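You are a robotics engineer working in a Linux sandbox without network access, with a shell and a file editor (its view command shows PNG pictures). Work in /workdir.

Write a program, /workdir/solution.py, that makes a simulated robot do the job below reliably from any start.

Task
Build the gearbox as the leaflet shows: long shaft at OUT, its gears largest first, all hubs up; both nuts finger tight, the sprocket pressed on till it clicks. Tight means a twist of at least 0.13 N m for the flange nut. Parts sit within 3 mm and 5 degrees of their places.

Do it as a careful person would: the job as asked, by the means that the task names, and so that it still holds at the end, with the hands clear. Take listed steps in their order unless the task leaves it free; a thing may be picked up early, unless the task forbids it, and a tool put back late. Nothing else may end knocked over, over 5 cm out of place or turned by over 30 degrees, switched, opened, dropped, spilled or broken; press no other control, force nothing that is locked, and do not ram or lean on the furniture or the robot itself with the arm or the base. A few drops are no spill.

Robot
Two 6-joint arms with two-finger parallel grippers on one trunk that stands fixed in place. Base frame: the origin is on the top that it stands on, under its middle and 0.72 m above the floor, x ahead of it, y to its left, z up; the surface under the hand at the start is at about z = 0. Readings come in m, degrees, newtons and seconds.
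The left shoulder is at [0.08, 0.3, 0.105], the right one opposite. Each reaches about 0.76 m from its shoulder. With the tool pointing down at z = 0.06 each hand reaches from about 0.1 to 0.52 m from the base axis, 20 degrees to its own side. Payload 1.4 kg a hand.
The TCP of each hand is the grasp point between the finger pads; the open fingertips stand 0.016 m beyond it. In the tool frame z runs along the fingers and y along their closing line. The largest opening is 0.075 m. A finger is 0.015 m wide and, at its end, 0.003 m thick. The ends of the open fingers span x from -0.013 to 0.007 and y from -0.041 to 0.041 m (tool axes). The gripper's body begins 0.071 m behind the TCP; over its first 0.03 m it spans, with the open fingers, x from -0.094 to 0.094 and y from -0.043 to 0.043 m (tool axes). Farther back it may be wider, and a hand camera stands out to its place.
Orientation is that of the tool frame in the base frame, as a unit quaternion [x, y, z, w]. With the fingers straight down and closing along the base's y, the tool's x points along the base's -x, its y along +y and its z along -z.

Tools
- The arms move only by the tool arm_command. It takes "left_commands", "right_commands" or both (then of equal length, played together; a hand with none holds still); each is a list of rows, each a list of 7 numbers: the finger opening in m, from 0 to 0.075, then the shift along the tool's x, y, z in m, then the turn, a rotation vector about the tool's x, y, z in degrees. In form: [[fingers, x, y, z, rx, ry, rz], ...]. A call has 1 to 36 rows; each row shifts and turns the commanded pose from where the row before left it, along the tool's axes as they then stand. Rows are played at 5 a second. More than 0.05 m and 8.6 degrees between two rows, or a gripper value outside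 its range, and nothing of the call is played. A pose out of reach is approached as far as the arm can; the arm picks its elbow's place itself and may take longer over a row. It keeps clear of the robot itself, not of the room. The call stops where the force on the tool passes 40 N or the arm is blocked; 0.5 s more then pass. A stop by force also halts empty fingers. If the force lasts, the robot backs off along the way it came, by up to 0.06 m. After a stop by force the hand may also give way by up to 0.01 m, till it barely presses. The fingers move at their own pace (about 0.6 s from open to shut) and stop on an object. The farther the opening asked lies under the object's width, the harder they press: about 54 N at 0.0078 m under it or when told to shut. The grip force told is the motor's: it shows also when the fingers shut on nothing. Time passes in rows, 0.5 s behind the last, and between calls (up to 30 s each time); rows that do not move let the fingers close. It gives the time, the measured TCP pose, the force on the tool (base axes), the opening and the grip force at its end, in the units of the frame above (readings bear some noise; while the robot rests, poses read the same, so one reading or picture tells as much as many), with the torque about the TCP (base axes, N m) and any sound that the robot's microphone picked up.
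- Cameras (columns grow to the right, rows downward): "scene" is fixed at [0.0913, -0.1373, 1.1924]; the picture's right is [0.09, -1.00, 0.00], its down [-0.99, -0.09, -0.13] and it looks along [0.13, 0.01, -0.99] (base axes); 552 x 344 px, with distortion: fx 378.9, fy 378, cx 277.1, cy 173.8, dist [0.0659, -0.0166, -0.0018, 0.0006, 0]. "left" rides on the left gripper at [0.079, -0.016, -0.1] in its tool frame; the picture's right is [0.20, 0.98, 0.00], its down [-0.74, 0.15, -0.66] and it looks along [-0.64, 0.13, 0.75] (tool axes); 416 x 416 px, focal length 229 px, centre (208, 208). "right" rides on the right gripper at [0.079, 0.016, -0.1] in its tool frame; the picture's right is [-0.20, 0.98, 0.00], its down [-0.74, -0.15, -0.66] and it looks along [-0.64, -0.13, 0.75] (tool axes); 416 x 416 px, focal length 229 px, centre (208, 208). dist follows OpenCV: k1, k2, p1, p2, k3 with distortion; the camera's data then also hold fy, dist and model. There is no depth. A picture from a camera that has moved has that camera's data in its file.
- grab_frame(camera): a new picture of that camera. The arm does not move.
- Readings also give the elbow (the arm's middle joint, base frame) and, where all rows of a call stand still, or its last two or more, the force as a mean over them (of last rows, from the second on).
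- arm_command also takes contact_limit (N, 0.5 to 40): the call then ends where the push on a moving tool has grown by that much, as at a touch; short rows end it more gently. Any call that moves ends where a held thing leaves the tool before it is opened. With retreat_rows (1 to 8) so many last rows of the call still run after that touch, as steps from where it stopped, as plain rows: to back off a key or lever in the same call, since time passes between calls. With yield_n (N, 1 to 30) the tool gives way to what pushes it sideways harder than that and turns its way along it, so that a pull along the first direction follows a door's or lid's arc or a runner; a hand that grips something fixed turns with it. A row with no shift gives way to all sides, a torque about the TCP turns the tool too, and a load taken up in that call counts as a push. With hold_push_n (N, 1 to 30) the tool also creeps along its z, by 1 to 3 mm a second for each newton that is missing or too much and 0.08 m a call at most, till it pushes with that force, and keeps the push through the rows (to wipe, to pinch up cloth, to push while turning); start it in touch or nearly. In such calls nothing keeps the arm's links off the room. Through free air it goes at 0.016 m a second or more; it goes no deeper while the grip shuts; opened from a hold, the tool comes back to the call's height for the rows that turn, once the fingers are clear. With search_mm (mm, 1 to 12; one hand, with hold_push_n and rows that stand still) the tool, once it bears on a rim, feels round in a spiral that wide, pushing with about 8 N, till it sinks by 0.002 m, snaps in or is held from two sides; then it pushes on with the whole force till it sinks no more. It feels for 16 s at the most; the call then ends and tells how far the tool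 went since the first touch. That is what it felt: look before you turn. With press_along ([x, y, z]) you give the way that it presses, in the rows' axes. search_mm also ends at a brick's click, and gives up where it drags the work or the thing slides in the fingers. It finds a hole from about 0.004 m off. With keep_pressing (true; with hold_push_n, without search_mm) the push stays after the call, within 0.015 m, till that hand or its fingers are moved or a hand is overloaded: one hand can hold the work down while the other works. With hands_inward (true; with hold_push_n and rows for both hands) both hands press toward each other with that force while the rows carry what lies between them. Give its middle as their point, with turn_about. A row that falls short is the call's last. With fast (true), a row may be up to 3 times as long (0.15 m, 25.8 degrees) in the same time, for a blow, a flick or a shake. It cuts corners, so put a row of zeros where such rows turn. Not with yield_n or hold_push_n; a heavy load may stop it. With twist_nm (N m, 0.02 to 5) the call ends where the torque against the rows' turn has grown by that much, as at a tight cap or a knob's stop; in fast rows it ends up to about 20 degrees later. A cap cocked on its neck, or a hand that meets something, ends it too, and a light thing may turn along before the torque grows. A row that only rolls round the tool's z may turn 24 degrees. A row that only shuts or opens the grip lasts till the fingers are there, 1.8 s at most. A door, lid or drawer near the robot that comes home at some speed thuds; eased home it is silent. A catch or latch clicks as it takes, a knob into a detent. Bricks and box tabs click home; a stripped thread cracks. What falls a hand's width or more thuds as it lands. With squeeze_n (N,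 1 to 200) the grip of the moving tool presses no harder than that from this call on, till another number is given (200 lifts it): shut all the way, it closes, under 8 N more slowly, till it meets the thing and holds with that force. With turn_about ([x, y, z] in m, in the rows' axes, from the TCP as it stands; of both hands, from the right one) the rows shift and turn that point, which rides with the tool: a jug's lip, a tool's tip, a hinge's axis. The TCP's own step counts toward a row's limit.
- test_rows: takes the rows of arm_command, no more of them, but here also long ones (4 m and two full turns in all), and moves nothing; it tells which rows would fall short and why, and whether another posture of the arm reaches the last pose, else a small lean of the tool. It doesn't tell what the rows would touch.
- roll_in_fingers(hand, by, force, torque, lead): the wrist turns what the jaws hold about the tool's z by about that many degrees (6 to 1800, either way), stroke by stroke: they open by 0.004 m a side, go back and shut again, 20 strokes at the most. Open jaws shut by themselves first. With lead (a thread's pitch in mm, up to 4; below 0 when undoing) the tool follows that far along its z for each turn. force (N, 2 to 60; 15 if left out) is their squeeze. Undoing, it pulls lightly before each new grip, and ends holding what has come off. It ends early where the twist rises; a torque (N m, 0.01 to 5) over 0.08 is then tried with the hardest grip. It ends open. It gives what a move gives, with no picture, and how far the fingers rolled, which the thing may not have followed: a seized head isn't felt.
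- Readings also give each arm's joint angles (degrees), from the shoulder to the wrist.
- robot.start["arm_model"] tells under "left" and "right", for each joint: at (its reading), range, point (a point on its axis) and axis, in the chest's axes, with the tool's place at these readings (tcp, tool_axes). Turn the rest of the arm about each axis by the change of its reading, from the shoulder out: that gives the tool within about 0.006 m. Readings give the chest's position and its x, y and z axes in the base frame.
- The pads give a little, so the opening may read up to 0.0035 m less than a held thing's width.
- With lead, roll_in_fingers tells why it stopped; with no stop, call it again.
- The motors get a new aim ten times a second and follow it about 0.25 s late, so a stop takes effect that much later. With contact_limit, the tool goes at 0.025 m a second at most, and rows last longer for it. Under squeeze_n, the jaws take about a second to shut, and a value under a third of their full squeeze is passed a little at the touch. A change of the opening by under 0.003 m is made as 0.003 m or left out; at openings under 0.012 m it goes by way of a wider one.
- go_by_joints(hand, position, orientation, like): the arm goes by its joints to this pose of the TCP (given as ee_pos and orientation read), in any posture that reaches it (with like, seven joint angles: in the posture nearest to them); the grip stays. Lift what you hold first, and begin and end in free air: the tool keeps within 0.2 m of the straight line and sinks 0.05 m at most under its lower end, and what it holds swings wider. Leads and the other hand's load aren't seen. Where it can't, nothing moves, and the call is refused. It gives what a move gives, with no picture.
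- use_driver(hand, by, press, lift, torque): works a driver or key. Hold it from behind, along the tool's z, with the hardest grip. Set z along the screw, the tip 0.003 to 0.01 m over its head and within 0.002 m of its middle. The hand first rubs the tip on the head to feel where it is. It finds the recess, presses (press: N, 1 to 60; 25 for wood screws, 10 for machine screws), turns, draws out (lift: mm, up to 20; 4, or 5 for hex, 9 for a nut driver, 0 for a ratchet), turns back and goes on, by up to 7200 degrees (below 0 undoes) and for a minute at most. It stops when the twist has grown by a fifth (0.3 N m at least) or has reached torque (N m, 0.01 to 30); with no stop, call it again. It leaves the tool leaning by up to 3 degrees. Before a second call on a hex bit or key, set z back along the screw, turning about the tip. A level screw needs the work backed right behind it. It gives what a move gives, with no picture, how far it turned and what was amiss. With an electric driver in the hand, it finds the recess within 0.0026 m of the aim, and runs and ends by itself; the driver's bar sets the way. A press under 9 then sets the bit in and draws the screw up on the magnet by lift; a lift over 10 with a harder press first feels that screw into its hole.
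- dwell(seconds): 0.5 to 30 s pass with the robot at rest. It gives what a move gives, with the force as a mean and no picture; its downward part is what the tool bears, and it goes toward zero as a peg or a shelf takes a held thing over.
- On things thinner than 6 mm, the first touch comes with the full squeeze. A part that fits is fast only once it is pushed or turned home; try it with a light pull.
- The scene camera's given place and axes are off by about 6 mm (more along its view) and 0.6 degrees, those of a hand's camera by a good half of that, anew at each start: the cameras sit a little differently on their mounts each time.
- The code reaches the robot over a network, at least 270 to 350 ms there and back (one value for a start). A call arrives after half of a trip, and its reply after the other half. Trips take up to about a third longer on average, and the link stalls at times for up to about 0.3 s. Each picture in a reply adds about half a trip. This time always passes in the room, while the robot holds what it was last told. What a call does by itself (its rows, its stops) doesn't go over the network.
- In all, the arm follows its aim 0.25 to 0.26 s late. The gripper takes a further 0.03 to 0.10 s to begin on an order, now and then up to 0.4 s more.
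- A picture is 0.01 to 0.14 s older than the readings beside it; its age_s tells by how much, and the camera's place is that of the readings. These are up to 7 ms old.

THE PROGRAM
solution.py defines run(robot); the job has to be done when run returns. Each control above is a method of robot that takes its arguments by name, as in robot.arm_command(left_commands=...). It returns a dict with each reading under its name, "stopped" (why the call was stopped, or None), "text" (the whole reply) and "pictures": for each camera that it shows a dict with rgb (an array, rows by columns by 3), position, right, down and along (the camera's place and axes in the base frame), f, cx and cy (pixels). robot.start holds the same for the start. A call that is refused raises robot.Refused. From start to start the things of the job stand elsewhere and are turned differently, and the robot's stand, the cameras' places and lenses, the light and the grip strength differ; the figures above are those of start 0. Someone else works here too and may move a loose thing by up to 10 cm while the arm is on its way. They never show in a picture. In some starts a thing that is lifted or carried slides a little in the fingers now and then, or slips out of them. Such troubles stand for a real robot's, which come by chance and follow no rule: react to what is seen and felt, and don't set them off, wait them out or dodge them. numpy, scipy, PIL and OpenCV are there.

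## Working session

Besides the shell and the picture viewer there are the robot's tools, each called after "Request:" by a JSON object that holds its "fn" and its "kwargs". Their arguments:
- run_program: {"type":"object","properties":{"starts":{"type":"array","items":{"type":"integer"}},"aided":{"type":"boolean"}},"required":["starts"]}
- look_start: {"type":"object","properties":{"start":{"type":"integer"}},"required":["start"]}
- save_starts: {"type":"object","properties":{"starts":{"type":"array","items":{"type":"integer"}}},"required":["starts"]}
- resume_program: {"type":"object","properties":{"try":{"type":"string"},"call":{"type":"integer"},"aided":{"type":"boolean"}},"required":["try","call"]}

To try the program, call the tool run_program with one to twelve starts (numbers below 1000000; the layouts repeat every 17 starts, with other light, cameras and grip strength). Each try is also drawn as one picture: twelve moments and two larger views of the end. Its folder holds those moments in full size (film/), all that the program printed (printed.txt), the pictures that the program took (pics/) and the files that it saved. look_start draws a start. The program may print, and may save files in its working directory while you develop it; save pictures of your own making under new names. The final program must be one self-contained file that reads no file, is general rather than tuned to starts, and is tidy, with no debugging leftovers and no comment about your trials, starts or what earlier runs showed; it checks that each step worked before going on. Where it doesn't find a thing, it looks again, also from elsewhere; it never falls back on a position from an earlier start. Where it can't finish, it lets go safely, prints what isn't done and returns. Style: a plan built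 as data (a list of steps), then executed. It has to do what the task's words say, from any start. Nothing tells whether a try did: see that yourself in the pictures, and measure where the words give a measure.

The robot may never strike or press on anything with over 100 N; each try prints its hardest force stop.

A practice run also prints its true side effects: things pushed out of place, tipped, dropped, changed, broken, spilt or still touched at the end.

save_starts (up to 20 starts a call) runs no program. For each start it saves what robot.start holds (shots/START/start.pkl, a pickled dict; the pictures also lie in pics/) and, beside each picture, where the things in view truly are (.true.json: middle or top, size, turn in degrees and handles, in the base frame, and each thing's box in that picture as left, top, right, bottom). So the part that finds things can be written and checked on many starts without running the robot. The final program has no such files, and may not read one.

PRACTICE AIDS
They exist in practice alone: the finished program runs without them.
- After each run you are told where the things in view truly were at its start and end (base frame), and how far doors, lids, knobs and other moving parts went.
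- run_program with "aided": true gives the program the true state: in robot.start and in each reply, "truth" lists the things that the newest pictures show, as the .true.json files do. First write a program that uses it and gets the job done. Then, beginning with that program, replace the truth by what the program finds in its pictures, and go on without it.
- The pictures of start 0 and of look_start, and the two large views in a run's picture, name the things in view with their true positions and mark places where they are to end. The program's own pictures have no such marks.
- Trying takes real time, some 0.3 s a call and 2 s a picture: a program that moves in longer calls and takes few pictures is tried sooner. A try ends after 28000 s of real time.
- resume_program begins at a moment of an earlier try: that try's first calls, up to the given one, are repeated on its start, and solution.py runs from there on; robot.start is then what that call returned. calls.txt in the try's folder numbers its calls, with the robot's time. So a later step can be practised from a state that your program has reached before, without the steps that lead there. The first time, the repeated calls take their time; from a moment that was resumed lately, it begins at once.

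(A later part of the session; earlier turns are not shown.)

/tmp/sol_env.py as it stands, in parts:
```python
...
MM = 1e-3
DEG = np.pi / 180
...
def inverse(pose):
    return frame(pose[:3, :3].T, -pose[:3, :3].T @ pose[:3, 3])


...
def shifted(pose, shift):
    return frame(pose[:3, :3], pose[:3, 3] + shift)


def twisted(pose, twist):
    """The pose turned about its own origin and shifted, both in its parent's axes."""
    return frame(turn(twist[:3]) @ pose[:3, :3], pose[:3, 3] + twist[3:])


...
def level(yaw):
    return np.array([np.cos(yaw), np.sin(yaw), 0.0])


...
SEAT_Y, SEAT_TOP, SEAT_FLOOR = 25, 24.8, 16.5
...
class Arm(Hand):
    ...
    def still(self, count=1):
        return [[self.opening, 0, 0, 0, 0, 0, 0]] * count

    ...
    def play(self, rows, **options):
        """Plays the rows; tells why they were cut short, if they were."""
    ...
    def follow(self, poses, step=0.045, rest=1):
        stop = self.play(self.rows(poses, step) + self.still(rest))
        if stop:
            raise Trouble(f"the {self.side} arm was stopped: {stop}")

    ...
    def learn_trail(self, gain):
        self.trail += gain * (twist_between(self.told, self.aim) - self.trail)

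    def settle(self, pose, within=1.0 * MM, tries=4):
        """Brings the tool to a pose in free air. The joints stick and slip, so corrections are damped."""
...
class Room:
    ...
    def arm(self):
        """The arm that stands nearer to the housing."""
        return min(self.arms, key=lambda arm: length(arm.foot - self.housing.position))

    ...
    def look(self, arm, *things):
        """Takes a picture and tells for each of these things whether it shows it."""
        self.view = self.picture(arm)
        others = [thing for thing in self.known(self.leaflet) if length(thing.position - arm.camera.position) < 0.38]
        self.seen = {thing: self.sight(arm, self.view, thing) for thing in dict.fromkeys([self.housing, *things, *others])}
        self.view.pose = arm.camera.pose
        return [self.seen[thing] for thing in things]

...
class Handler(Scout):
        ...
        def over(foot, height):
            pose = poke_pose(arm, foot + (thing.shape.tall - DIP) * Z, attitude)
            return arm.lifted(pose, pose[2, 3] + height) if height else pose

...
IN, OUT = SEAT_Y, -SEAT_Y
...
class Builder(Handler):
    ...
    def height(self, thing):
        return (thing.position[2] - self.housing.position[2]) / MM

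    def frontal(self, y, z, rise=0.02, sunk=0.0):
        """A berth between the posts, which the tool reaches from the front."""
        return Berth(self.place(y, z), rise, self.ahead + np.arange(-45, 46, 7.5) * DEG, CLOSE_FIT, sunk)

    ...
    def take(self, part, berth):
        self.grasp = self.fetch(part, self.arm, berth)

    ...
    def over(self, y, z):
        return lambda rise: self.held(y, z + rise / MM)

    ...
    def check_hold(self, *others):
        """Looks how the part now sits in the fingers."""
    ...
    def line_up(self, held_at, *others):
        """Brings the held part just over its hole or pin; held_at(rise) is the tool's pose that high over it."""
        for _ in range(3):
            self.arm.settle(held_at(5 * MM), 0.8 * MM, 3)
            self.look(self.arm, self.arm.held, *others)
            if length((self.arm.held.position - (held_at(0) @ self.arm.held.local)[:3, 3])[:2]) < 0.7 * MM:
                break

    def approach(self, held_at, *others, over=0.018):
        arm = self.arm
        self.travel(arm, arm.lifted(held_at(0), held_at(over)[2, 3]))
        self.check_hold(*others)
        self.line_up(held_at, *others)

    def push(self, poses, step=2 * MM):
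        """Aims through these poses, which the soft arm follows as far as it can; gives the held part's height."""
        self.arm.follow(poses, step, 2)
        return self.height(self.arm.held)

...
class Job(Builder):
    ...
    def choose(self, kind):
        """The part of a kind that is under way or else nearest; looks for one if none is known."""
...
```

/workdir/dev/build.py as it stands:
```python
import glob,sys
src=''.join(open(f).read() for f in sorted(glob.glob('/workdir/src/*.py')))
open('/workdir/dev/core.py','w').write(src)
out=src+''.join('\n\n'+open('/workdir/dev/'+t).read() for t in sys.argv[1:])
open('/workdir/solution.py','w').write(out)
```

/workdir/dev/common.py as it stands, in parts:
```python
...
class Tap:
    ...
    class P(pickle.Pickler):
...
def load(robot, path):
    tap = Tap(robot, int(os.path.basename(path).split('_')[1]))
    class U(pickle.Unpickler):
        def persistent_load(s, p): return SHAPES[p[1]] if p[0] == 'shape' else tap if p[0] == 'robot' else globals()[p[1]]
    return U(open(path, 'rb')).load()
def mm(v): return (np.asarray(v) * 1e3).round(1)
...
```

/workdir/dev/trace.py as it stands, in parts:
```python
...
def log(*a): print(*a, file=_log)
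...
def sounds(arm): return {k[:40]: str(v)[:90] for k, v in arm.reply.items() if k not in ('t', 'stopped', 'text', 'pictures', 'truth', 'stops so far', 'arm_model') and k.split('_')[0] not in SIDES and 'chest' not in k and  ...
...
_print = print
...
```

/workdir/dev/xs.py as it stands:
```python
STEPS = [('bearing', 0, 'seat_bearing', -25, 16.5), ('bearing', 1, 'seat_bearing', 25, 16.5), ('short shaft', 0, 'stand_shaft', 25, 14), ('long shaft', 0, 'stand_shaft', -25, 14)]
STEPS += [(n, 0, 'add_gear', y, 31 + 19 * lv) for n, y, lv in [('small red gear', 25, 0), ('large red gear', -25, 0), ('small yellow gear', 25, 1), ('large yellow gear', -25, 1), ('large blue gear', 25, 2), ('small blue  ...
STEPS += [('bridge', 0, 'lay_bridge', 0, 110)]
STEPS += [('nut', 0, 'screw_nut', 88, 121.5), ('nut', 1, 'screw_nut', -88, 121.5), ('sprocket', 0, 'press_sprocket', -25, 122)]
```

View /workdir/v/b.png

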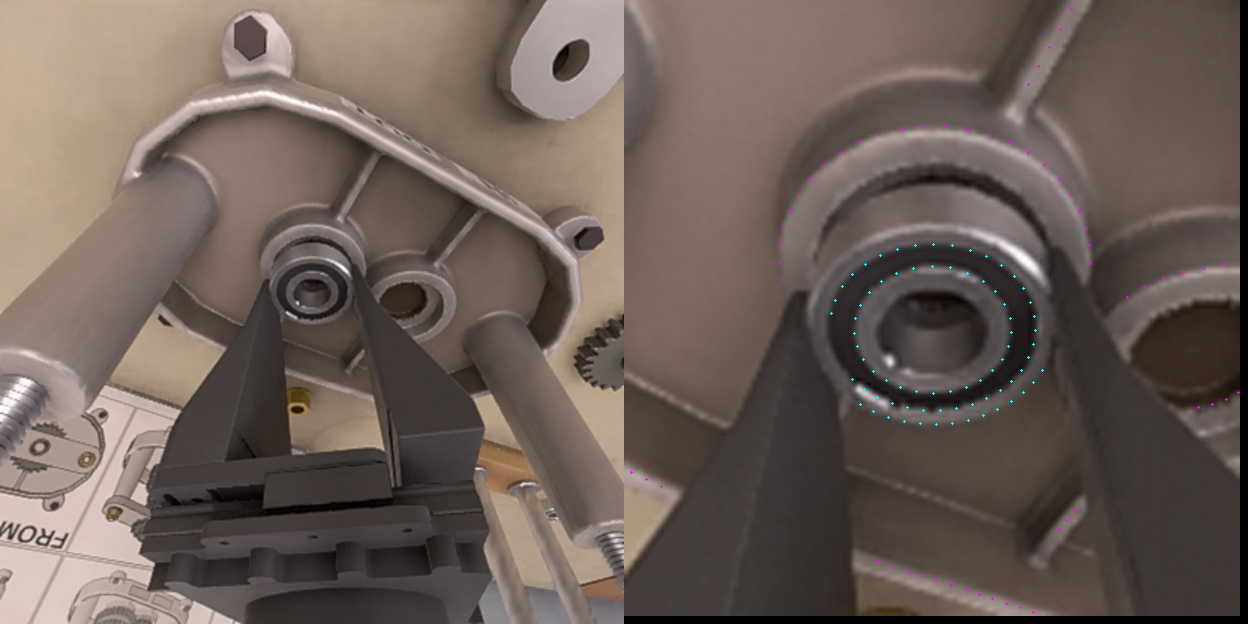

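```bash
cd /workdir && ls runs/021_start17/*.pkl runs/021_start22/state*_0.pkl runs/021_start31/state*_0.pkl && cat > dev/x12.py <<'E'
import glob
def run(robot):
    job = load(robot, STATE); arm = job.arm; y = OUT
    b = job.choose('bearing'); job.take(b, job.frontal(y, 21, sunk=0.008)); at = job.over(y, SEAT_TOP); job.approach(at)
    log('tips', mm(b.local[:3, 3]))
    def spiral(off):
        base = shifted(at(0), off); P = arm.linkage.pushing
        job.push([P(shifted(base, -2 * MM * Z), -1.5 * Z)])
        for r0, r1 in ((2, 7), (7, 11)):
            if job.height(b) < 23.6: break
            job.push([P(shifted(base, r * MM * level(.55 * k) - 2 * MM * Z), -1.5 * Z) for k, r in enumerate(np.linspace(r0, r1, 32))] + [P(shifted(base, -2 * MM * Z), -1.5 * Z)], .02)
    def search(off):
        job.push([shifted(at(-3 * MM), off)])
        arm.play(arm.still(2), hold_push_n=5, search_mm=4, press_along=(arm.pose[:3, :3].T @ -Z).tolist()); log(str(sounds(arm))[:300])
        arm.aim = twisted(arm.told, arm.trail) if RESET else arm.aim
    def tilt(off):
        d = level(job.grasp.yaw) * SIGN; ax = np.cross(Z, d); P = arm.linkage.pushing
        def pose(th, e, z): return twisted(shifted(at(0) @ b.local, off + d * e * MM + z * MM * Z), np.r_[ax * th * DEG, 0, 0, 0]) @ inverse(b.local)
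        job.push([pose(12, -3, 6), pose(12, -3, 0), P(pose(12, -3, -2), -1.5 * Z), P(pose(12, 2, -2), -2 * Z + 3 * d)], 3 * MM)
        job.push([P(pose(th, 2, -3), -3 * Z + 3 * d) for th in (10, 8, 6, 4, 2, 0, -1)] + [P(pose(0, 0, -3), -4 * Z)], 3 * MM)
    res = {}
    for name, fn in (('spiral', spiral), ('tilt+', tilt), ('tilt-', tilt), ('search', search)):
        SIGN = -1 if name == 'tilt-' else 1; RESET = True
        for k in range(5):
            off = 2 * MM * level(k * 72 * DEG)
            job.check_hold(); job.line_up(at); arm.settle(shifted(at(4 * MM), off), .8 * MM, 2); t0 = arm.reply['t']
            try: fn(off)
            except Trouble as e: log('trouble', e)
            h = job.height(b); job.look(arm, b); res.setdefault(name, []).append((round(h, 1), round(arm.reply['t'] - t0)))
            arm.follow([shifted(arm.pose, 3 * MM * Z), at(12 * MM)], 4 * MM); arm.learn_trail(.9)
        _print(name, ' '.join(f'{a}/{c}' for a, c in res[name]))
E
(echo "STATE='/workdir/runs/021_start17/state_51_0.pkl'"; cat dev/x12.py) > dev/xs.py; python dev/build.py common.py trace.py xs.py
```

```text
runs/021_start17/shots.pkl
runs/021_start17/state_51_0.pkl
runs/021_start22/state_32_0.pkl
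runs/021_start31/state_39_0.pkl
```

Request:
{"fn": "resume_program", "kwargs": {"try": "021_start17", "call": 51, "aided": true}}

```text
start 17: the program ran to its end; ended at 800 s after 343 calls; force stops 0; side effects: gb bearing0 is still touched; picture: runs/022_start17/film.png
truly, at the start (base frame, m): ball bearing middle [0.138, -0.089, 0.006], turned 146.0 degrees; short input shaft middle [0.51, -0.012, 0.059], turned -90.0 degrees; ball bearing middle [0.554, 0.088, 0.006], turned -179.0 degrees; long output shaft middle [0.51, -0.068, 0.07], turned -90.0 degrees; small red-hubbed gear middle [0.29, -0.09, 0.01], turned 106.0 degrees; large red-hubbed gear middle [0.261, -0.633, 0.01], turned -132.0 degrees; small yellow-hubbed gear middle [0.412, 0.07, 0.01], turned -113.0 degrees; large yellow-hubbed gear middle [0.263, -0.487, 0.01], turned -93.0 degrees; large blue-hubbed gear middle [0.262, 0.068, 0.01], turned -47.0 degrees; small blue-hubbed gear middle [0.391, -0.546, 0.01], turned 4.0 degrees; large green-hubbed gear middle [0.368, -0.06, 0.01], turned 171.0 degrees; bearing bridge middle [0.203, -0.227, 0.006], turned -177.0 degrees; flange nut middle [0.435, -0.643, 0.006], turned -104.0 degrees; flange nut middle [0.507, -0.222, 0.006], turned 146.0 degrees; drive sprocket middle [0.524, -0.556, 0.008], turned -89.0 degrees; leaflet middle [0.658, -0.233, 0.133], turned -97.0 degrees
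truly, at the end (base frame, m): ball bearing middle [0.397, -0.266, 0.03], turned 112.0 degrees; short input shaft middle [0.51, -0.012, 0.059], turned -90.0 degrees; ball bearing middle [0.554, 0.088, 0.006], turned -179.0 degrees; long output shaft middle [0.51, -0.068, 0.07], turned -90.0 degrees; small red-hubbed gear middle [0.29, -0.09, 0.01], turned 106.0 degrees; large red-hubbed gear middle [0.261, -0.633, 0.01], turned -132.0 degrees; small yellow-hubbed gear middle [0.412, 0.07, 0.01], turned -113.0 degrees; large yellow-hubbed gear middle [0.263, -0.487, 0.01], turned -93.0 degrees; large blue-hubbed gear middle [0.262, 0.068, 0.01], turned -47.0 degrees; small blue-hubbed gear middle [0.391, -0.546, 0.01], turned 4.0 degrees; large green-hubbed gear middle [0.368, -0.06, 0.01], turned 171.0 degrees; bearing bridge middle [0.203, -0.227, 0.006], turned -177.0 degrees; flange nut middle [0.435, -0.643, 0.006], turned -104.0 degrees; flange nut middle [0.507, -0.222, 0.006], turned 146.0 degrees; drive sprocket middle [0.524, -0.556, 0.008], turned -89.0 degrees; leaflet middle [0.658, -0.233, 0.133], turned -97.0 degrees
spiral 25.9/18 25.8/18 25.7/18 25.8/18 26.9/18
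tilt+ 25.9/8 25.1/8 25.2/8 25.2/8 25.0/8
tilt- 25.5/8 25.5/8 25.5/8 25.5/8 25.7/8
search 25.8/20 26.0/20 26.2/20 26.2/19 26.3/20
```

```bash
cd /workdir; ls; ls src dev runs; wc -l src/*.py
```

```text
dev
pics
runs
shots
solution.py
src
start0
v
dev:
V.pkl
ba.py
ba_005_start8_left.pkl
base0.py
base1.py
bias.py
bias2.py
build.py
common.py
core.py
d005.pkl
dims.py
ed.py
ev.py
evd.py
evh.py
evs.py
fake.py
ffit.py
fk.sh
gauged.pkl
gauged2.pkl
hfit.py
hp.py
kin0.py
layouts.json
m2.py
m3.py
meas.py
off.py
rect.py
rep.sh
sh.py
sum.py
t1.py
t10.py
t11.py
t12.py
t13.py
t14.py
t15.py
t16.py
t17.py
t18.py
t19.py
t2.py
t20.py
t21.py
t22.py
t23.py
t24.py
t25.py
t3.pkl
t3.py
t4.py
t5.py
t6.py
t7.py
t8.py
t9.py
trace.py
u.py
x1.py
x10.py
x11.py
x12.py
x2.py
x3.py
x4.py
x5.py
x6.py
x7.py
x8.py
x9.py
xh.py
xs.py

runs:
002_start1
003_start3
004_start5
005_start8
006_start4
007_start8
008_start8
009_start8
010_start8
011_start8
012_start8
013_start8
014_start1
014_start6
015_start11
015_start15
015_start25
015_start4
016_start1
016_start11
016_start14
016_start8
017_start0
017_start1
017_start13
017_start14
017_start8
017_start9
018_start11
019_start1
019_start11
019_start13
019_start14
019_start3
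019_start8
020_start8
021_start17
021_start19
021_start20
021_start22
021_start23
021_start24
021_start26
021_start28
021_start30
021_start31
022_start17

src:
a_geometry.py
b_shapes.py
c_vision.py
d_belief.py
e_arm.py
f_room.py
g_search.py
h_handling.py
i_assembly.py
j_plan.py
   182 src/a_geometry.py
   270 src/b_shapes.py
   265 src/c_vision.py
   153 src/d_belief.py
   139 src/e_arm.py
   180 src/f_room.py
   161 src/g_search.py
   316 src/h_handling.py
   317 src/i_assembly.py
   106 src/j_plan.py
  2089 total
```

```bash
cd /workdir; cat src/a_geometry.py src/b_shapes.py src/c_vision.py
```

```text
"""Builds the gearbox of the leaflet with a two-armed robot.

The arms' readings are degrees off, so every picture of a hand camera is matched
against outline models of the fingers, the housing and the parts. One Kalman
filter learns from these matches where the things are and how each arm errs, and
all moves are planned in the true frame that results. The job itself is the
list PLAN at the end of the file.
"""
import itertools
from dataclasses import dataclass
from typing import Callable

import cv2
import numpy as np
from scipy.spatial.transform import Rotation

MM = 1e-3
DEG = np.pi / 180
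SIDES = ("left", "right")
X, Y, Z = np.eye(3)
DOWN = np.diag([-1.0, 1.0, -1.0])


class Trouble(Exception):
    """A step did not work as it should."""


# ------------------------------------------------------------------ geometry

def turn(vector):
    """Rotation matrix of a rotation vector."""
    return cv2.Rodrigues(np.asarray(vector, float))[0]


def turn_vector(matrix):
    return Rotation.from_matrix(matrix).as_rotvec()


def frame(axes=np.eye(3), origin=(0, 0, 0)):
    pose = np.eye(4)
    pose[:3, :3], pose[:3, 3] = axes, origin
    return pose


def inverse(pose):
    return frame(pose[:3, :3].T, -pose[:3, :3].T @ pose[:3, 3])


def carry(pose, points):
    return np.asarray(points) @ pose[:3, :3].T + pose[:3, 3]


def shifted(pose, shift):
    return frame(pose[:3, :3], pose[:3, 3] + shift)


def twisted(pose, twist):
    """The pose turned about its own origin and shifted, both in its parent's axes."""
    return frame(turn(twist[:3]) @ pose[:3, :3], pose[:3, 3] + twist[3:])


def twist_between(first, second):
    return np.r_[turn_vector(second[:3, :3] @ first[:3, :3].T), second[:3, 3] - first[:3, 3]]


def between(first, second, count):
    """Evenly spaced poses after the first, up to the second."""
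    twist = twist_between(first, second)
    return [twisted(first, twist * step / count) for step in range(1, count + 1)]


def upright(position, yaw=0.0):
    return frame(turn(yaw * Z), position)


def tool_axes(yaw, tilt):
    """Fingers down, then tilted about their level closing line toward the heading yaw."""
    return turn(yaw * Z) @ turn(-tilt * Y) @ DOWN


def heading(vector):
    return np.arctan2(vector[1], vector[0])


def level(yaw):
    return np.array([np.cos(yaw), np.sin(yaw), 0.0])


def wrap(angle, period=2 * np.pi):
    return (angle + period / 2) % period - period / 2


def length(vectors):
    return np.linalg.norm(vectors, axis=-1)


def lean_of(pose):
    return np.arccos(np.clip(pose[2, 2], -1, 1))


def lever(offset):
    """Takes a twist about one point to the twist about the point that far from it."""
    matrix = np.eye(6)
    matrix[3:, :3] = np.cross(np.eye(3), offset).T
    return matrix


def both_parts(axes):
    return np.kron(np.eye(2), axes)


class Linkage:
    """Kinematics of one arm; its joints are swing, shoulder, elbow, pitch, lean and roll."""

    MOVING = [0, 1, 3, 4, 5, 6]
    AXES = np.array([Z, Y, Y, Y, X, Z])
    SQUARE = np.array([0, 0, 90, 90, 90, 0]) * DEG
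    MASSES = np.array([1.4, 1.0, 0.4, 0.4, 0.9])
    STIFFNESS = np.array([80, 80, 68, 17, 17, 17])

    def __init__(self, start, side):
        model = start["arm_model"][side]
        points, axes, at, ranges = (np.array(model[key], float)[self.MOVING] for key in ("point", "axis", "at", "range"))
        moved, spots, self.signs = frame(origin=start["chest position"]), [], np.ones(6)
        for joint in range(6):
            spots.append(carry(moved, points[joint]))
            self.signs[joint] = np.sign(moved[:3, :3] @ axes[joint] @ self.AXES[joint])
            spin = turn(axes[joint] / length(axes[joint]) * (self.SQUARE[joint] - at[joint] * DEG))
            moved = moved @ frame(spin, points[joint] - spin @ points[joint])
        base, shoulder, elbow, pitch, lean, roll = spots
        wrist = np.array([roll[0], base[1], lean[2]])
        self.base = np.array([base[0], base[1], shoulder[2]])
        chain = [self.base, shoulder, elbow, pitch, wrist, wrist, carry(moved, model["tcp"])]
        self.links = np.diff(chain, axis=0) * [1, 0, 1]
        self.limits = np.sort((ranges * DEG - self.SQUARE[:, None]) * self.signs[:, None])
        self.straight = -np.arctan2(self.links[2, 0], self.links[2, 2])

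    def from_reading(self, degrees):
        return (np.array(degrees)[self.MOVING] * DEG - self.SQUARE) * self.signs

    def forward(self, joints):
        """The tool's pose, the joints' places followed by the TCP, and the joints' axes."""
        axes, spots, hinges = np.eye(3), [self.base], []
        for angle, axis, link in zip(joints, self.AXES, self.links):
            hinges.append(axes @ axis)
            axes = axes @ turn(angle * axis)
            spots.append(spots[-1] + axes @ link)
        return frame(axes @ DOWN, spots[-1]), np.array(spots), np.array(hinges)

    def solve(self, pose):
        """The joints for a pose, with the arm stretched toward it if it is too far."""
        axes = pose[:3, :3] @ DOWN
        wrist = pose[:3, 3] - axes @ self.links[5] - self.base
        swing = heading(wrist)
        rest = turn(-swing * Z) @ axes
        slope = np.arctan2(rest[0, 2], rest[2, 2])
        out, _, up = np.array([length(wrist[:2]), 0, wrist[2]]) - self.links[0] - turn(slope * Y) @ self.links[3]
        upper, fore, span = length(self.links[1]), length(self.links[2]), np.hypot(out, up)
        bend = np.arccos(np.clip((span ** 2 - upper ** 2 - fore ** 2) / (2 * upper * fore), -1, 1))
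        shoulder = np.arctan2(out, up) - np.arctan2(fore * np.sin(bend), upper + fore * np.cos(bend))
        elbow = bend + self.straight
        return np.array([swing, shoulder, elbow, slope - shoulder - elbow,
                         -np.arcsin(np.clip(rest[1, 2], -1, 1)), np.arctan2(rest[1, 0], rest[1, 1])])

    def slack(self, joints):
        """The least angle left to a joint's end or to the stretched arm."""
        ends = np.minimum(joints - self.limits[:, 0], self.limits[:, 1] - joints)
        return min(ends.min(), (joints[2] - self.straight - 8 * DEG) / 3)

    def pushing(self, pose, force):
        """Where to aim the soft joints so that the tool stays at a pose and pushes with that force."""
        joints = self.solve(pose)
        _, spots, hinges = self.forward(joints)
        return self.forward(joints + np.cross(hinges, spots[6] - spots[:6]) @ force / self.STIFFNESS)[0]

    def loads(self, spots, hinges):
        """The torque of the arm's own weight about each joint."""
        middles = np.array([(spots[1] + spots[2]) / 2, (spots[2] + spots[3]) / 2, spots[3], spots[4],
                            spots[5] - hinges[5] * 0.075 + 0.15 * (spots[6] - spots[5] + hinges[5] * 0.166)])
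        arms = np.cross(middles[None] - spots[:6, None], -9.81 * Z * self.MASSES[:, None])
        borne = np.arange(1, 6)[None] >= np.arange(6)[:, None]
        return np.einsum("jmk,jm,jk->j", arms, borne, hinges)


# -------------------------------------------------------------------- shapes
# Shapes are given in mm, with the origin in the middle of the thing's foot. An edge
# point is a row: place, tangent, outward normal, and the contrast. That is inside minus
# outside in brightness, red over green and blue over yellow; then a bright line; then
# a step in brightness of either sign.

LIGHT, RED, BLUE, RIDGE, STEP = np.eye(5)
DARK, STEEL, BRASS, BRONZE = -LIGHT, 1.5 * BLUE, -0.7 * BLUE, 0.3 * RED - 0.5 * BLUE
TINTS = {"red": 0.6 * RED, "yellow": 0.2 * LIGHT - 0.5 * BLUE, "blue": 0.6 * BLUE - 0.2 * RED, "green": -0.7 * RED}
HUES = {"red": (0.96, -0.39), "yellow": (0.1, -1.05), "blue": (-0.46, 0.96), "green": (-0.7, 0.0),
        "steel": (-0.04, 0.16), "brass": (0.13, -0.6), "wood": (0.2, -0.25)}

SEAT_Y, SEAT_TOP, SEAT_FLOOR = 25, 24.8, 16.5
POST_Y, POST_TOP, STUD_TOP = 88, 110, 137.5
BEARING_TALL, GEAR_TALL, TEETH_TALL, HUB = 11, 19, 11, 13.1
SHAFT_PIN, COLLAR_TOP, SHAFT_RADIUS = 14, 16.5, 7.5
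BRIDGE_TALL, NUT_TALL, FLANGE_TALL, NUT_FLAT = 12, 12, 2, 7.5
SPROCKET_TALL, SPROCKET_DISC, SPROCKET_HUB, SPROCKET_TEETH = 15, 4.5, 13.4, 13
RACK_Y, RACK_FOOT, RACK_TOP, RACK_HALF = 28, 6, 19, (20, 50)
LEAFLET_HALF, LEAFLET_TALL, LEAFLET_LEAN = 210, 265, 27 * DEG
BENCH_FRONT, BENCH_BACK, BENCH_HALF = -450, 390, 630


def edge_rows(places, tangents, normals, contrast):
    places = np.asarray(places, float) * MM
    return np.hstack([np.broadcast_to(part, (len(places), np.shape(part)[-1]))
                      for part in (places, tangents, normals, contrast)])


def circle(middle, radius, contrast, eye=None, facing=(-1, 1)):
    """A level circle; with an eye, only the arc whose normal faces it within these cosines."""
    angles = np.linspace(0, 2 * np.pi, int(np.clip(2.6 * radius, 16, 48)), endpoint=False)
    normals = np.c_[np.cos(angles), np.sin(angles), 0 * angles]
    if eye is not None:
        sight = eye - middle - radius * normals
        cosine = (normals * sight).sum(1) / length(sight)
        normals = normals[(cosine >= facing[0]) & (cosine <= facing[1])]
    return edge_rows(middle + radius * normals, np.cross(Z, normals), normals, contrast)


def line(first, second, outward, contrast, spacing=3.0):
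    span = np.subtract(second, first)
    count = max(1, round(length(span) / spacing))
    return edge_rows(first + np.outer((np.arange(count) + 0.5) / count, span), span / length(span), outward, contrast)


def flanks(foot, top, radii, contrast, eye):
    """The two side lines of an upright cone."""
    sight = (eye - foot) * [1, 1, 0]
    radius = radii[0] + (radii[1] - radii[0]) * (eye[2] - foot[2]) / (top - foot[2])
    spread = np.arccos(np.clip(radius / length(sight), -1, 1))
    normals = [level(heading(sight) + sign * spread) for sign in (1, -1)]
    return np.vstack([line(foot + radii[0] * normal, foot + (top - foot[2]) * Z + radii[1] * normal, normal, contrast)
                      for normal in normals])


def drum(foot, top, radius, contrast, eye):
    """The outline of an upright cylinder."""
    return np.vstack([circle(foot * [1, 1, 0] + top * Z, radius, contrast, eye, (-1, 0.05)),
                      circle(foot, radius, contrast, eye, (0.05, 1)), flanks(foot, top, (radius, radius), contrast, eye)])


def prism(corners, foot, top, contrast, eye, spacing=3.0):
    """The outline of an upright prism whose corners run anticlockwise."""
    rows = []
    for first, second in zip(corners, np.roll(corners, -1, 0)):
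        normal = np.cross(second - first, Z) / length(second - first)
        height = foot if normal @ (eye - first) > 0 else top
        if height is not None:
            rows.append(line(first + height * Z, second + height * Z, normal, contrast, spacing))
    return np.vstack(rows) if rows else np.zeros((0, 14))


RIM = [np.array([59, 0, 29.2])] + [59 * level(angle) + [0, 45, 29.2] for angle in np.linspace(0, np.pi / 2, 5)]


def housing_edges(eye):
    rows = []
    for sign in (1, -1):
        seat, post = sign * SEAT_Y * Y, sign * POST_Y * Y
        rows += [circle(seat + SEAT_TOP * Z, 23.3, LIGHT), circle(seat + SEAT_TOP * Z, 17.8, DARK, eye, (-1, 0.05)),
                 circle(seat + SEAT_FLOOR * Z, 11.7, DARK, eye, (-1, 0.2)),
                 flanks(post + 40 * Z, POST_TOP, (14.6, 11.8), DARK, eye),
                 circle(post + POST_TOP * Z, 11.8, STEEL, eye, (-1, 0)),
                 circle(post + STUD_TOP * Z, 4.2, STEEL, eye, (-1, 0.05))]
        for end in (1, -1):
            corners = [corner * [end, sign, 1] for corner in RIM]
            rows += [line(first, second, [end, sign, 0], RIDGE) for first, second in zip(corners, corners[1:])]
            rows.append(line(seat + [28 * end, 0, 18], seat + [48 * end, 0, 18], Y, RIDGE))
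            if end * eye[0] > 40:
                rows.append(circle(np.array([63.7 * end, 78.2 * sign, 16.2]), 5, DARK, eye, (-1, 0.05)))
    return np.vstack(rows)


def rack_edges(eye):
    corners = np.array([[1, -1, 0], [1, 1, 0], [-1, 1, 0], [-1, -1, 0]]) * [*RACK_HALF, 0]
    return prism(corners, 0, RACK_TOP, 2 * BRONZE, eye)


def leaflet_edges(eye):
    foot, rise = LEAFLET_HALF * Y, LEAFLET_TALL * (Z + np.tan(LEAFLET_LEAN) * X)
    return np.vstack([line(first, second, outward, LIGHT + STEEL / 2, 10) for first, second, outward in
                      ((-foot, foot, -rise), (foot, foot + rise, Y), (-foot, rise - foot, -Y))])


def bearing_edges(eye):
    top = BEARING_TALL * Z
    return np.vstack([circle(top, 14.45, DARK), circle(top, 11.05, LIGHT), circle(top, 17.2, STEEL, eye, (-1, 0))])


def shaft_edges(tall):
    def edges(eye):
        return np.vstack([circle(COLLAR_TOP * Z, 12.2, STEEL + LIGHT / 2), circle((tall - 1.5) * Z, 7.1, STEEL + STEP / 2)])
    return edges


def gear_edges(colour):
    def edges(eye):
        return np.vstack([drum(TEETH_TALL * Z, GEAR_TALL, HUB, TINTS[colour], eye), circle(GEAR_TALL * Z, 8.85, -TINTS[colour])])
    return edges


def bridge_edges(eye):
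    rows = []
    for sign in (1, -1):
        bush, hole = sign * SEAT_Y * Y + BRIDGE_TALL * Z, sign * POST_Y * Y + BRIDGE_TALL * Z
        rows += [circle(bush, 11.1, BRONZE), circle(hole, 5.3, DARK),
                 line([19 * sign, -80, BRIDGE_TALL], [19 * sign, 80, BRIDGE_TALL], sign * X, STEEL + 0.3 * LIGHT, 5)]
    return np.vstack(rows)


def nut_edges(eye):
    top, normals = NUT_TALL * Z, np.array([level(angle) for angle in np.arange(6) * 60 * DEG])
    corners = (normals + np.roll(normals, 1, 0)) * NUT_FLAT / 1.5
    facing = normals @ eye > NUT_FLAT
    rows = [circle(0.5 * Z, 10.5, BRASS, eye, (0, 1)), circle(1.5 * Z, 10.5, BRASS, eye, (-0.3, 0)), circle(top, 5, STEP)]
    for side in range(6):
        rows.append(line(corners[side] + top, corners[side - 5] + top, normals[side], STEP if facing[side] else BRASS, 1.5))
        if facing[side] and facing[side - 1]:
            rows.append(line(corners[side] + 3 * Z, corners[side] + 0.95 * top, np.cross(Z, corners[side]), STEP, 1.5))
    return np.vstack(rows)


def sprocket_edges(eye):
    rows = [circle(SPROCKET_TALL * Z, 7.4, DARK), circle(SPROCKET_TALL * Z, SPROCKET_HUB, RIDGE, eye, (0.3, 1))]
    for notch in np.arange(SPROCKET_TEETH) * 2 * np.pi / SPROCKET_TEETH:
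        tooth = notch + np.pi / SPROCKET_TEETH
        normals = np.array([level(angle) for angle in np.r_[tooth + np.array([-2.5, 2.5]) * DEG, notch + np.linspace(-60, 60, 5) * DEG]])
        places = np.vstack([27.3 * normals[:2], 26.1 * level(notch) - 3.8 * normals[2:]])
        places[:, 2] = np.where(((eye - places) * normals).sum(1) > 0, 0.7, SPROCKET_DISC)
        rows.append(edge_rows(places, np.cross(Z, normals), normals, DARK))
    return np.vstack(rows)


FINGER_Z = np.array([13.6, 12, 4, -4, -12, -24, -36, -46, -71])
FINGER_INNER = np.array([-0.2, -0.1, 0.3, 0.7, 1.1, 1.7, 2.3, 2.8, 4.0])
FINGER_OUTER = np.array([2.6, 3.0, 4.4, 5.9, 7.1, 11.9, 16.9, 21.0, 30.0])
FINGER_BACK = np.array([5.0, -3.6, -12.9, -20.7, -27.5, -37.9, -48.2, -56.2, -90.0])
FINGER_FRONT = 7.0


def finger_lines(width, sign):
    """A finger's front outer, front inner and back inner edge in the tool's frame."""
< truncated lines 348-458 >
...ht


def sample(image, pixels):
    """Bilinear values of an image at an array of pixels with two leading axes."""
    return cv2.remap(image, (pixels - 0.5).astype(np.float32), None, cv2.INTER_LINEAR, borderMode=cv2.BORDER_REPLICATE)


def response(step, ridge, contrasts):
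    """How well steps and ridges across edges answer the contrasts expected there."""
    return (step * contrasts[..., :3]).sum(-1) + ridge[..., 0] * contrasts[..., 3] + abs(step[..., 0]) * contrasts[..., 4]


def peaks_of(scores, apart, count):
    """The indices of the highest local maxima."""
    scores = np.float32(scores)
    peaks = np.argwhere((scores >= cv2.dilate(scores, np.ones((apart, apart), np.uint8))) & (scores != 0))
    return [tuple(peak) for peak in peaks[np.argsort(-scores[tuple(peaks.T)])[:count]]]


def hidden_by(points, eye, solids, shrink=0.8 * MM):
    """Which points lie behind one of the upright cylinders, seen from the eye."""
    if not len(solids):
        return np.zeros(len(points), bool)
    sight = (eye - points)[:, None]
    rise = np.where(abs(sight[..., 2]) < 1e-6, 1e-6, sight[..., 2])
    ends = np.sort([(solids[:, 3] + shrink - points[:, 2:]) / rise, (solids[:, 4] - shrink - points[:, 2:]) / rise], axis=0)
    first, last = np.maximum(ends[0], 0), np.minimum(ends[1], 1)
    offset = solids[None, :, :2] - points[:, None, :2]
    nearest = np.clip((offset * sight[..., :2]).sum(-1) / ((sight[..., :2] ** 2).sum(-1) + 1e-12), first, np.maximum(first, last))
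    return ((last > first) & (length(nearest[..., None] * sight[..., :2] - offset) < solids[:, 2] - shrink)).any(1)


class View:
    """A picture in logarithmic brightness and opponent colours, with the camera's pose."""

    def __init__(self, picture):
        axes = np.array([picture["right"], picture["down"], picture["along"]]).T
        self.told = frame(Rotation.from_matrix(axes).as_matrix(), picture["position"])
        self.pose = self.told
        self.focal = np.array([picture["f"], picture.get("fy", picture["f"])])
        self.centre = np.array([picture["cx"], picture["cy"]])
        self.distortion = picture.get("dist")
        red, green, blue = cv2.split(np.log(cv2.GaussianBlur(np.float32(picture["rgb"]), (0, 0), 0.7) + 12))
        self.image = cv2.merge([(red + green + blue) / 3, red - green, blue - (red + green) / 2])
        self.free = np.ones(red.shape, np.float32)

    @property
    def eye(self):
        return self.pose[:3, 3]

    def project(self, points):
        local = (points - self.eye) @ self.pose[:3, :3]
        flat = np.where(local[..., 2:] > 0.01, local[..., :2] / np.maximum(local[..., 2:], 0.01), 9.0)
        if self.distortion is not None:
            k1, k2, p1, p2, k3 = self.distortion
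            x, y = np.moveaxis(np.clip(flat, -1.3, 1.3), -1, 0)
            square = x * x + y * y
            gain = 1 + square * (k1 + square * (k2 + square * k3))
            flat = np.stack([x * gain + 2 * p1 * x * y + p2 * (square + 2 * x * x),
                             y * gain + 2 * p2 * x * y + p1 * (square + 2 * y * y)], -1)
        return flat * self.focal + self.centre

    def inside(self, pixels, border=3):
        return ((pixels > border) & (pixels < np.array(self.free.shape[::-1]) - border)).all(-1)

    def shows(self, pixels):
        return self.inside(pixels) & (sample(self.free, np.atleast_2d(pixels)[None] if pixels.ndim < 3 else pixels)
                                      .reshape(pixels.shape[:-1]) > 0.5)

    def colours(self, points):
        """The picture at those of the points that it shows."""
        pixels = self.project(points)
        return sample(self.image, pixels[None])[0][self.shows(pixels)]

    def paint_match(self, shape, pose):
        """From 0 to 1, how well a thing of that shape there would have the right hue."""
        height, radius, hue = shape.paint
        own, bench = (self.colours(pose[:3, 3] * [1, 1, 0] + circle(z * Z, r, LIGHT)[:, :3]) for z, r in ((height, radius), (0, 50)))
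        if min(len(own), len(bench)) < 10:
            return 0.0
        miss = np.median(own, 0)[1:] - np.median(bench, 0)[1:] - hue
        return np.exp(-(length(miss) / (0.2 + 0.35 * length(hue))) ** 4)

    def teeth_match(self, shape, pose):
        """From 0 to 1, how clearly the picture shows a gear's number of teeth on its pitch circle."""
        angles = np.arange(4 * shape.teeth) * np.pi / 2 / shape.teeth
        circuit = np.c_[np.cos(angles), np.sin(angles), 0 * angles] * (1.25 * shape.teeth + 0.5) + (TEETH_TALL - 1.5) * Z
        pixels = self.project(carry(pose, circuit * MM))
        beats = sample(self.image, pixels[None])[0, :, 0].reshape(-1, 4) @ [1, 1j, -1, -1j] * self.shows(pixels).reshape(-1, 4).all(1)
        return np.clip(abs(sum(np.roll(beats, step) for step in range(4))).mean() / 0.4 - 0.4, 0, 1)

    def hide_gripper(self, tool, width):
        """Blanks out the fingers and the gripper's body."""
        covered = np.zeros(self.free.shape, np.uint8)
        body = np.array(list(itertools.product((16, -60), (-70, 70), (-69, -80))))
        pieces = [body]
        for sign in (1, -1):
            corners = np.array(finger_lines(width / MM, sign))
            pieces += [corners[:, step:step + 2].reshape(-1, 3) for step in range(len(FINGER_Z) - 1)]
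        for piece in pieces:
            cv2.fillConvexPoly(covered, cv2.convexHull(np.int32(self.project(carry(tool, piece * MM)))), 1)
        self.free = np.float32(cv2.dilate(np.maximum.accumulate(covered * (np.arange(len(covered)) > 340)[:, None], 0).astype(np.uint8)
                                          | covered, np.ones((5, 5), np.uint8)) == 0)


@dataclass
class Match:
    """An outline laid on a picture: the twist that fits, its information, and how much of it was found."""
    twist: np.ndarray
    information: np.ndarray
    target: np.ndarray
    share: float
    count: int
    score: float


class Outline:
    """The edge points of a thing that a view should show, and the search for them."""

    def __init__(self, view, shape, pose, solids, masked=True):
        self.view, self.shape, self.pose, self.solids, self.masked = view, shape, pose, solids, masked

    def lay(self, twist):
        """Pixels, normals in the picture, their derivative by the twist, and contrasts."""
        view, pose = self.view, twisted(self.pose, twist)
        eye = carry(inverse(pose), view.eye)
        rows = self.shape.edges(eye / MM)
        rows = rows[~hidden_by(rows[:, :3], eye, np.reshape(self.shape.solids, (-1, 5)) * MM)]
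        points = carry(pose, rows[:, :3])
        pixels = view.project(points)
        seen = (view.shows(pixels) if self.masked else view.inside(pixels)) & ~hidden_by(points, view.eye, self.solids, -0.7 * MM)
        rows, points, pixels = rows[seen], points[seen], pixels[seen]
        by_shift = np.stack([view.project(points + 1e-5 * axis) - pixels for axis in (X, Y, Z)], -1) / 1e-5
        along, outward = (np.einsum("nij,nj->ni", by_shift, rows[:, part] @ pose[:3, :3].T) for part in (slice(3, 6), slice(6, 9)))
        normals = along[:, ::-1] * [1, -1] / (length(along)[:, None] + 1e-9)
        normals *= np.sign((normals * outward).sum(1))[:, None]
        derivative = np.concatenate([np.cross((points - pose[:3, 3])[:, None], by_shift), by_shift], -1)
        return pixels, normals, derivative, rows[:, 9:]

    def leeway(self, derivative, spread):
        """The covariance of the outline's slide in the picture, and the likeliest twist for a slide."""
        mean = derivative.mean(0)
        scatter = mean @ spread @ mean.T
        return scatter + np.eye(2), spread @ mean.T @ np.linalg.inv(scatter + 0.01 * np.eye(2))

    def coarse(self, twist, spread, tries):
        """The best few twists from sliding the outline over the picture."""
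        pixels, normals, derivative, contrasts = self.lay(twist)
        if len(pixels) < 8:
            return []
        scatter, gain = self.leeway(derivative, spread)
        if np.trace(scatter) < 4.5:
            return [twist]
        reach = np.minimum(3.5 * np.sqrt(np.diag(scatter)), 60)
        slides = np.stack(np.meshgrid(*(np.arange(-half, half + 1, 1.5) for half in reach)), -1)
        pick = slice(None, None, 1 + len(pixels) // 160)
        spots, normals, contrasts = slides.reshape(-1, 1, 2) + pixels[pick], normals[pick], contrasts[pick]
        inner, middle, outer = (sample(self.view.image, spots + step * normals) for step in (-2, 0, 2))
        answer = response(inner - outer, middle - (inner + outer) / 2, contrasts)
        found = (np.tanh(answer / (2 * STRONG)) * self.view.inside(spots)).mean(1).reshape(slides.shape[:2])
        found = found - 0.01 * np.einsum("abi,ij,abj->ab", slides, np.linalg.inv(scatter), slides)
        return [twist + gain @ slides[peak] for peak in peaks_of(found, 5, tries)]

    def measure(self, pixels, normals, contrasts, reach):
        """How far along its normal each point's edge lies, and how clear that edge is."""
        steps = np.arange(-reach - 2, reach + 2.1, 0.5)
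        spots = pixels[:, None] + steps[:, None] * normals[:, None]
        tangents = normals[:, None, ::-1] * [1, -1]
        profile = sum(sample(self.view.image, spots + step * tangents) for step in (-0.8, 0, 0.8)) / 3
        answer = response(profile[:, 3:-5] - profile[:, 5:-3], profile[:, 4:-4] - (profile[:, :-8] + profile[:, 8:]) / 2, contrasts[:, None])
        steps = steps[4:-4]
        before, here, after = answer[:, :-2], answer[:, 1:-1], answer[:, 2:]
        merit = np.where((here >= before) & (here >= after), here, 0) * np.exp(-0.5 * (steps[1:-1] / reach) ** 2)
        best = (np.arange(len(pixels)), merit.argmax(1))
        offsets = steps[1:-1][best[1]] + 0.25 * (before - after)[best] / np.minimum((before - 2 * here + after)[best], -1e-6)
        clear = np.where(merit[best] > 0.2 * STRONG, np.minimum(here[best] / STRONG, 1), 0)
        return np.where(clear > 0, offsets, 0), clear

    def refine(self, twist, spread, reaches):
        for reach in reaches:
            pixels, normals, derivative, contrasts = self.lay(twist)
            if len(pixels) < 8:
                return None
            offsets, clear = self.measure(pixels, normals, contrasts, reach)
            slope = np.einsum("ni,nij->nj", normals, derivative)
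            wanted, misses, glint = offsets + slope @ twist, offsets, contrasts[:, 3] > 0
            trust = np.where(glint & (reach < 3), GLINT_TRUST, 1)
            for scale in (reach, reach / 2, reach / 4):
                weights = trust * clear / (1 + (misses / scale) ** 2) / 0.6 ** 2
                information, target = slope.T @ (weights[:, None] * slope), slope.T @ (weights * wanted)
                pull = np.linalg.solve(np.eye(6) + information @ spread, target)
                twist = spread @ pull
                misses = wanted - slope @ twist
        found = (np.minimum(2 * clear, 1) * np.exp(-0.5 * (misses / np.where(glint, 1.2, 0.7)) ** 2)).sum()
        return Match(twist, information, target, found / len(pixels), len(pixels), found / (len(pixels) + 10) - 0.004 * pull @ twist)

    def match(self, spread, tries=3):
        """The best fit, given the covariance of the thing's twist against the camera."""
        axis, period = self.pose[:3, 2], self.shape.period
        doubt = np.sqrt(max(axis @ spread[:3, :3] @ axis, 0))
        step = 4 * DEG if period >= np.pi else period / 5
        yaws = np.arange(-2, 3) * step if period and doubt > 0.6 * step else [0.0]
        starts = [twist for yaw in yaws for twist in self.coarse(np.r_[yaw * axis, 0, 0, 0], spread, tries if len(yaws) == 1 else 1)]
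        best = self.best_of(starts, spread, (4, 3, 2.5, 2, 1.5, 1.5))
        if best and 14 <= best.count < 120 and best.share < 0.85:
            scatter, gain = self.leeway(self.lay(best.twist)[2], spread)
            nudges = [2.5 * level(angle)[:2] for angle in np.arange(6) * 60 * DEG]
            starts = [best.twist + gain @ nudge for nudge in nudges if nudge @ np.linalg.solve(scatter - 0.99 * np.eye(2), nudge) < 16]
            best = self.best_of(starts, spread, (2, 1.5, 1.5, 1.5), best)
        return best

    def best_of(self, starts, spread, reaches, *known):
        matches = [*known, *(self.refine(twist, spread, reaches) for twist in starts)]
        return max((match for match in matches if match), key=lambda match: match.score, default=None)


class Overhead:
    """A view laid out on level planes, on which the marks of a shape vote for its place."""

    def __init__(self, view, middle, half, cell):
        self.view, self.cell, self.planes, self.answers = view, cell, {}, {}
        steps = np.arange(-half, half, cell)
        self.grid = np.stack(np.meshgrid(middle[0] + steps, middle[1] + steps, [0.0]), -1)[:, :, 0]

    def slid(self, plane, shift):
        """At each cell, the plane's value that far from it."""
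        matrix = np.c_[np.eye(2), -shift[:2] / self.cell]
        return cv2.warpAffine(plane, matrix, plane.shape[1::-1], borderMode=cv2.BORDER_REPLICATE)

    def answer(self, height, normal, contrast):
        """How well each cell answers one kind of mark."""
        step, gap = round(heading(normal) / (np.pi / 8)) % 16, round(length(normal), 4)
        key = (round(height, 3), step, gap, contrast.tobytes())
        if key[0] not in self.planes:
            pixels = self.view.project(self.grid + height * Z)
            self.planes[key[0]] = sample(self.view.image, pixels), np.float32(self.view.shows(pixels))
        if key not in self.answers:
            plane, shown = self.planes[key[0]]
            inner, outer = (self.slid(plane, sign * gap * level(step * np.pi / 8)) for sign in (-1, 1))
            self.answers[key] = shown * np.tanh(response(inner - outer, plane - (inner + outer) / 2, np.float32(contrast)) / (2 * STRONG))
        return self.answers[key]

    def votes(self, marks, yaw):
        size, axes = len(self.grid), turn(yaw * Z)
        total = np.zeros((size, size), np.float32)
        for mark in marks:
            column, row = np.round(axes @ mark[:3] / self.cell).astype(int)[:2]
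            source, sink = (tuple(slice(max(sign * step, 0), max(size + min(sign * step, 0), 0)) for step in (row, column)) for sign in (1, -1))
            total[sink] += self.answer(mark[2], axes @ mark[6:9], mark[9:])[source]
        return total / len(marks)

    def candidates(self, shape, count):
        """The best places for a shape, as scores with poses."""
        yaws = np.arange(0, shape.period, 3 * DEG) if shape.period >= np.pi else [0.0]
        best, turned = np.zeros((2, len(self.grid), len(self.grid)), np.float32)
        for yaw in yaws:
            votes = self.votes(shape.marks, yaw)
            best, turned = np.maximum(votes, best), np.where(votes > best, yaw, turned)
        return [(float(best[peak]), upright(self.grid[peak], turned[peak])) for peak in peaks_of(best, 9, count)]
```

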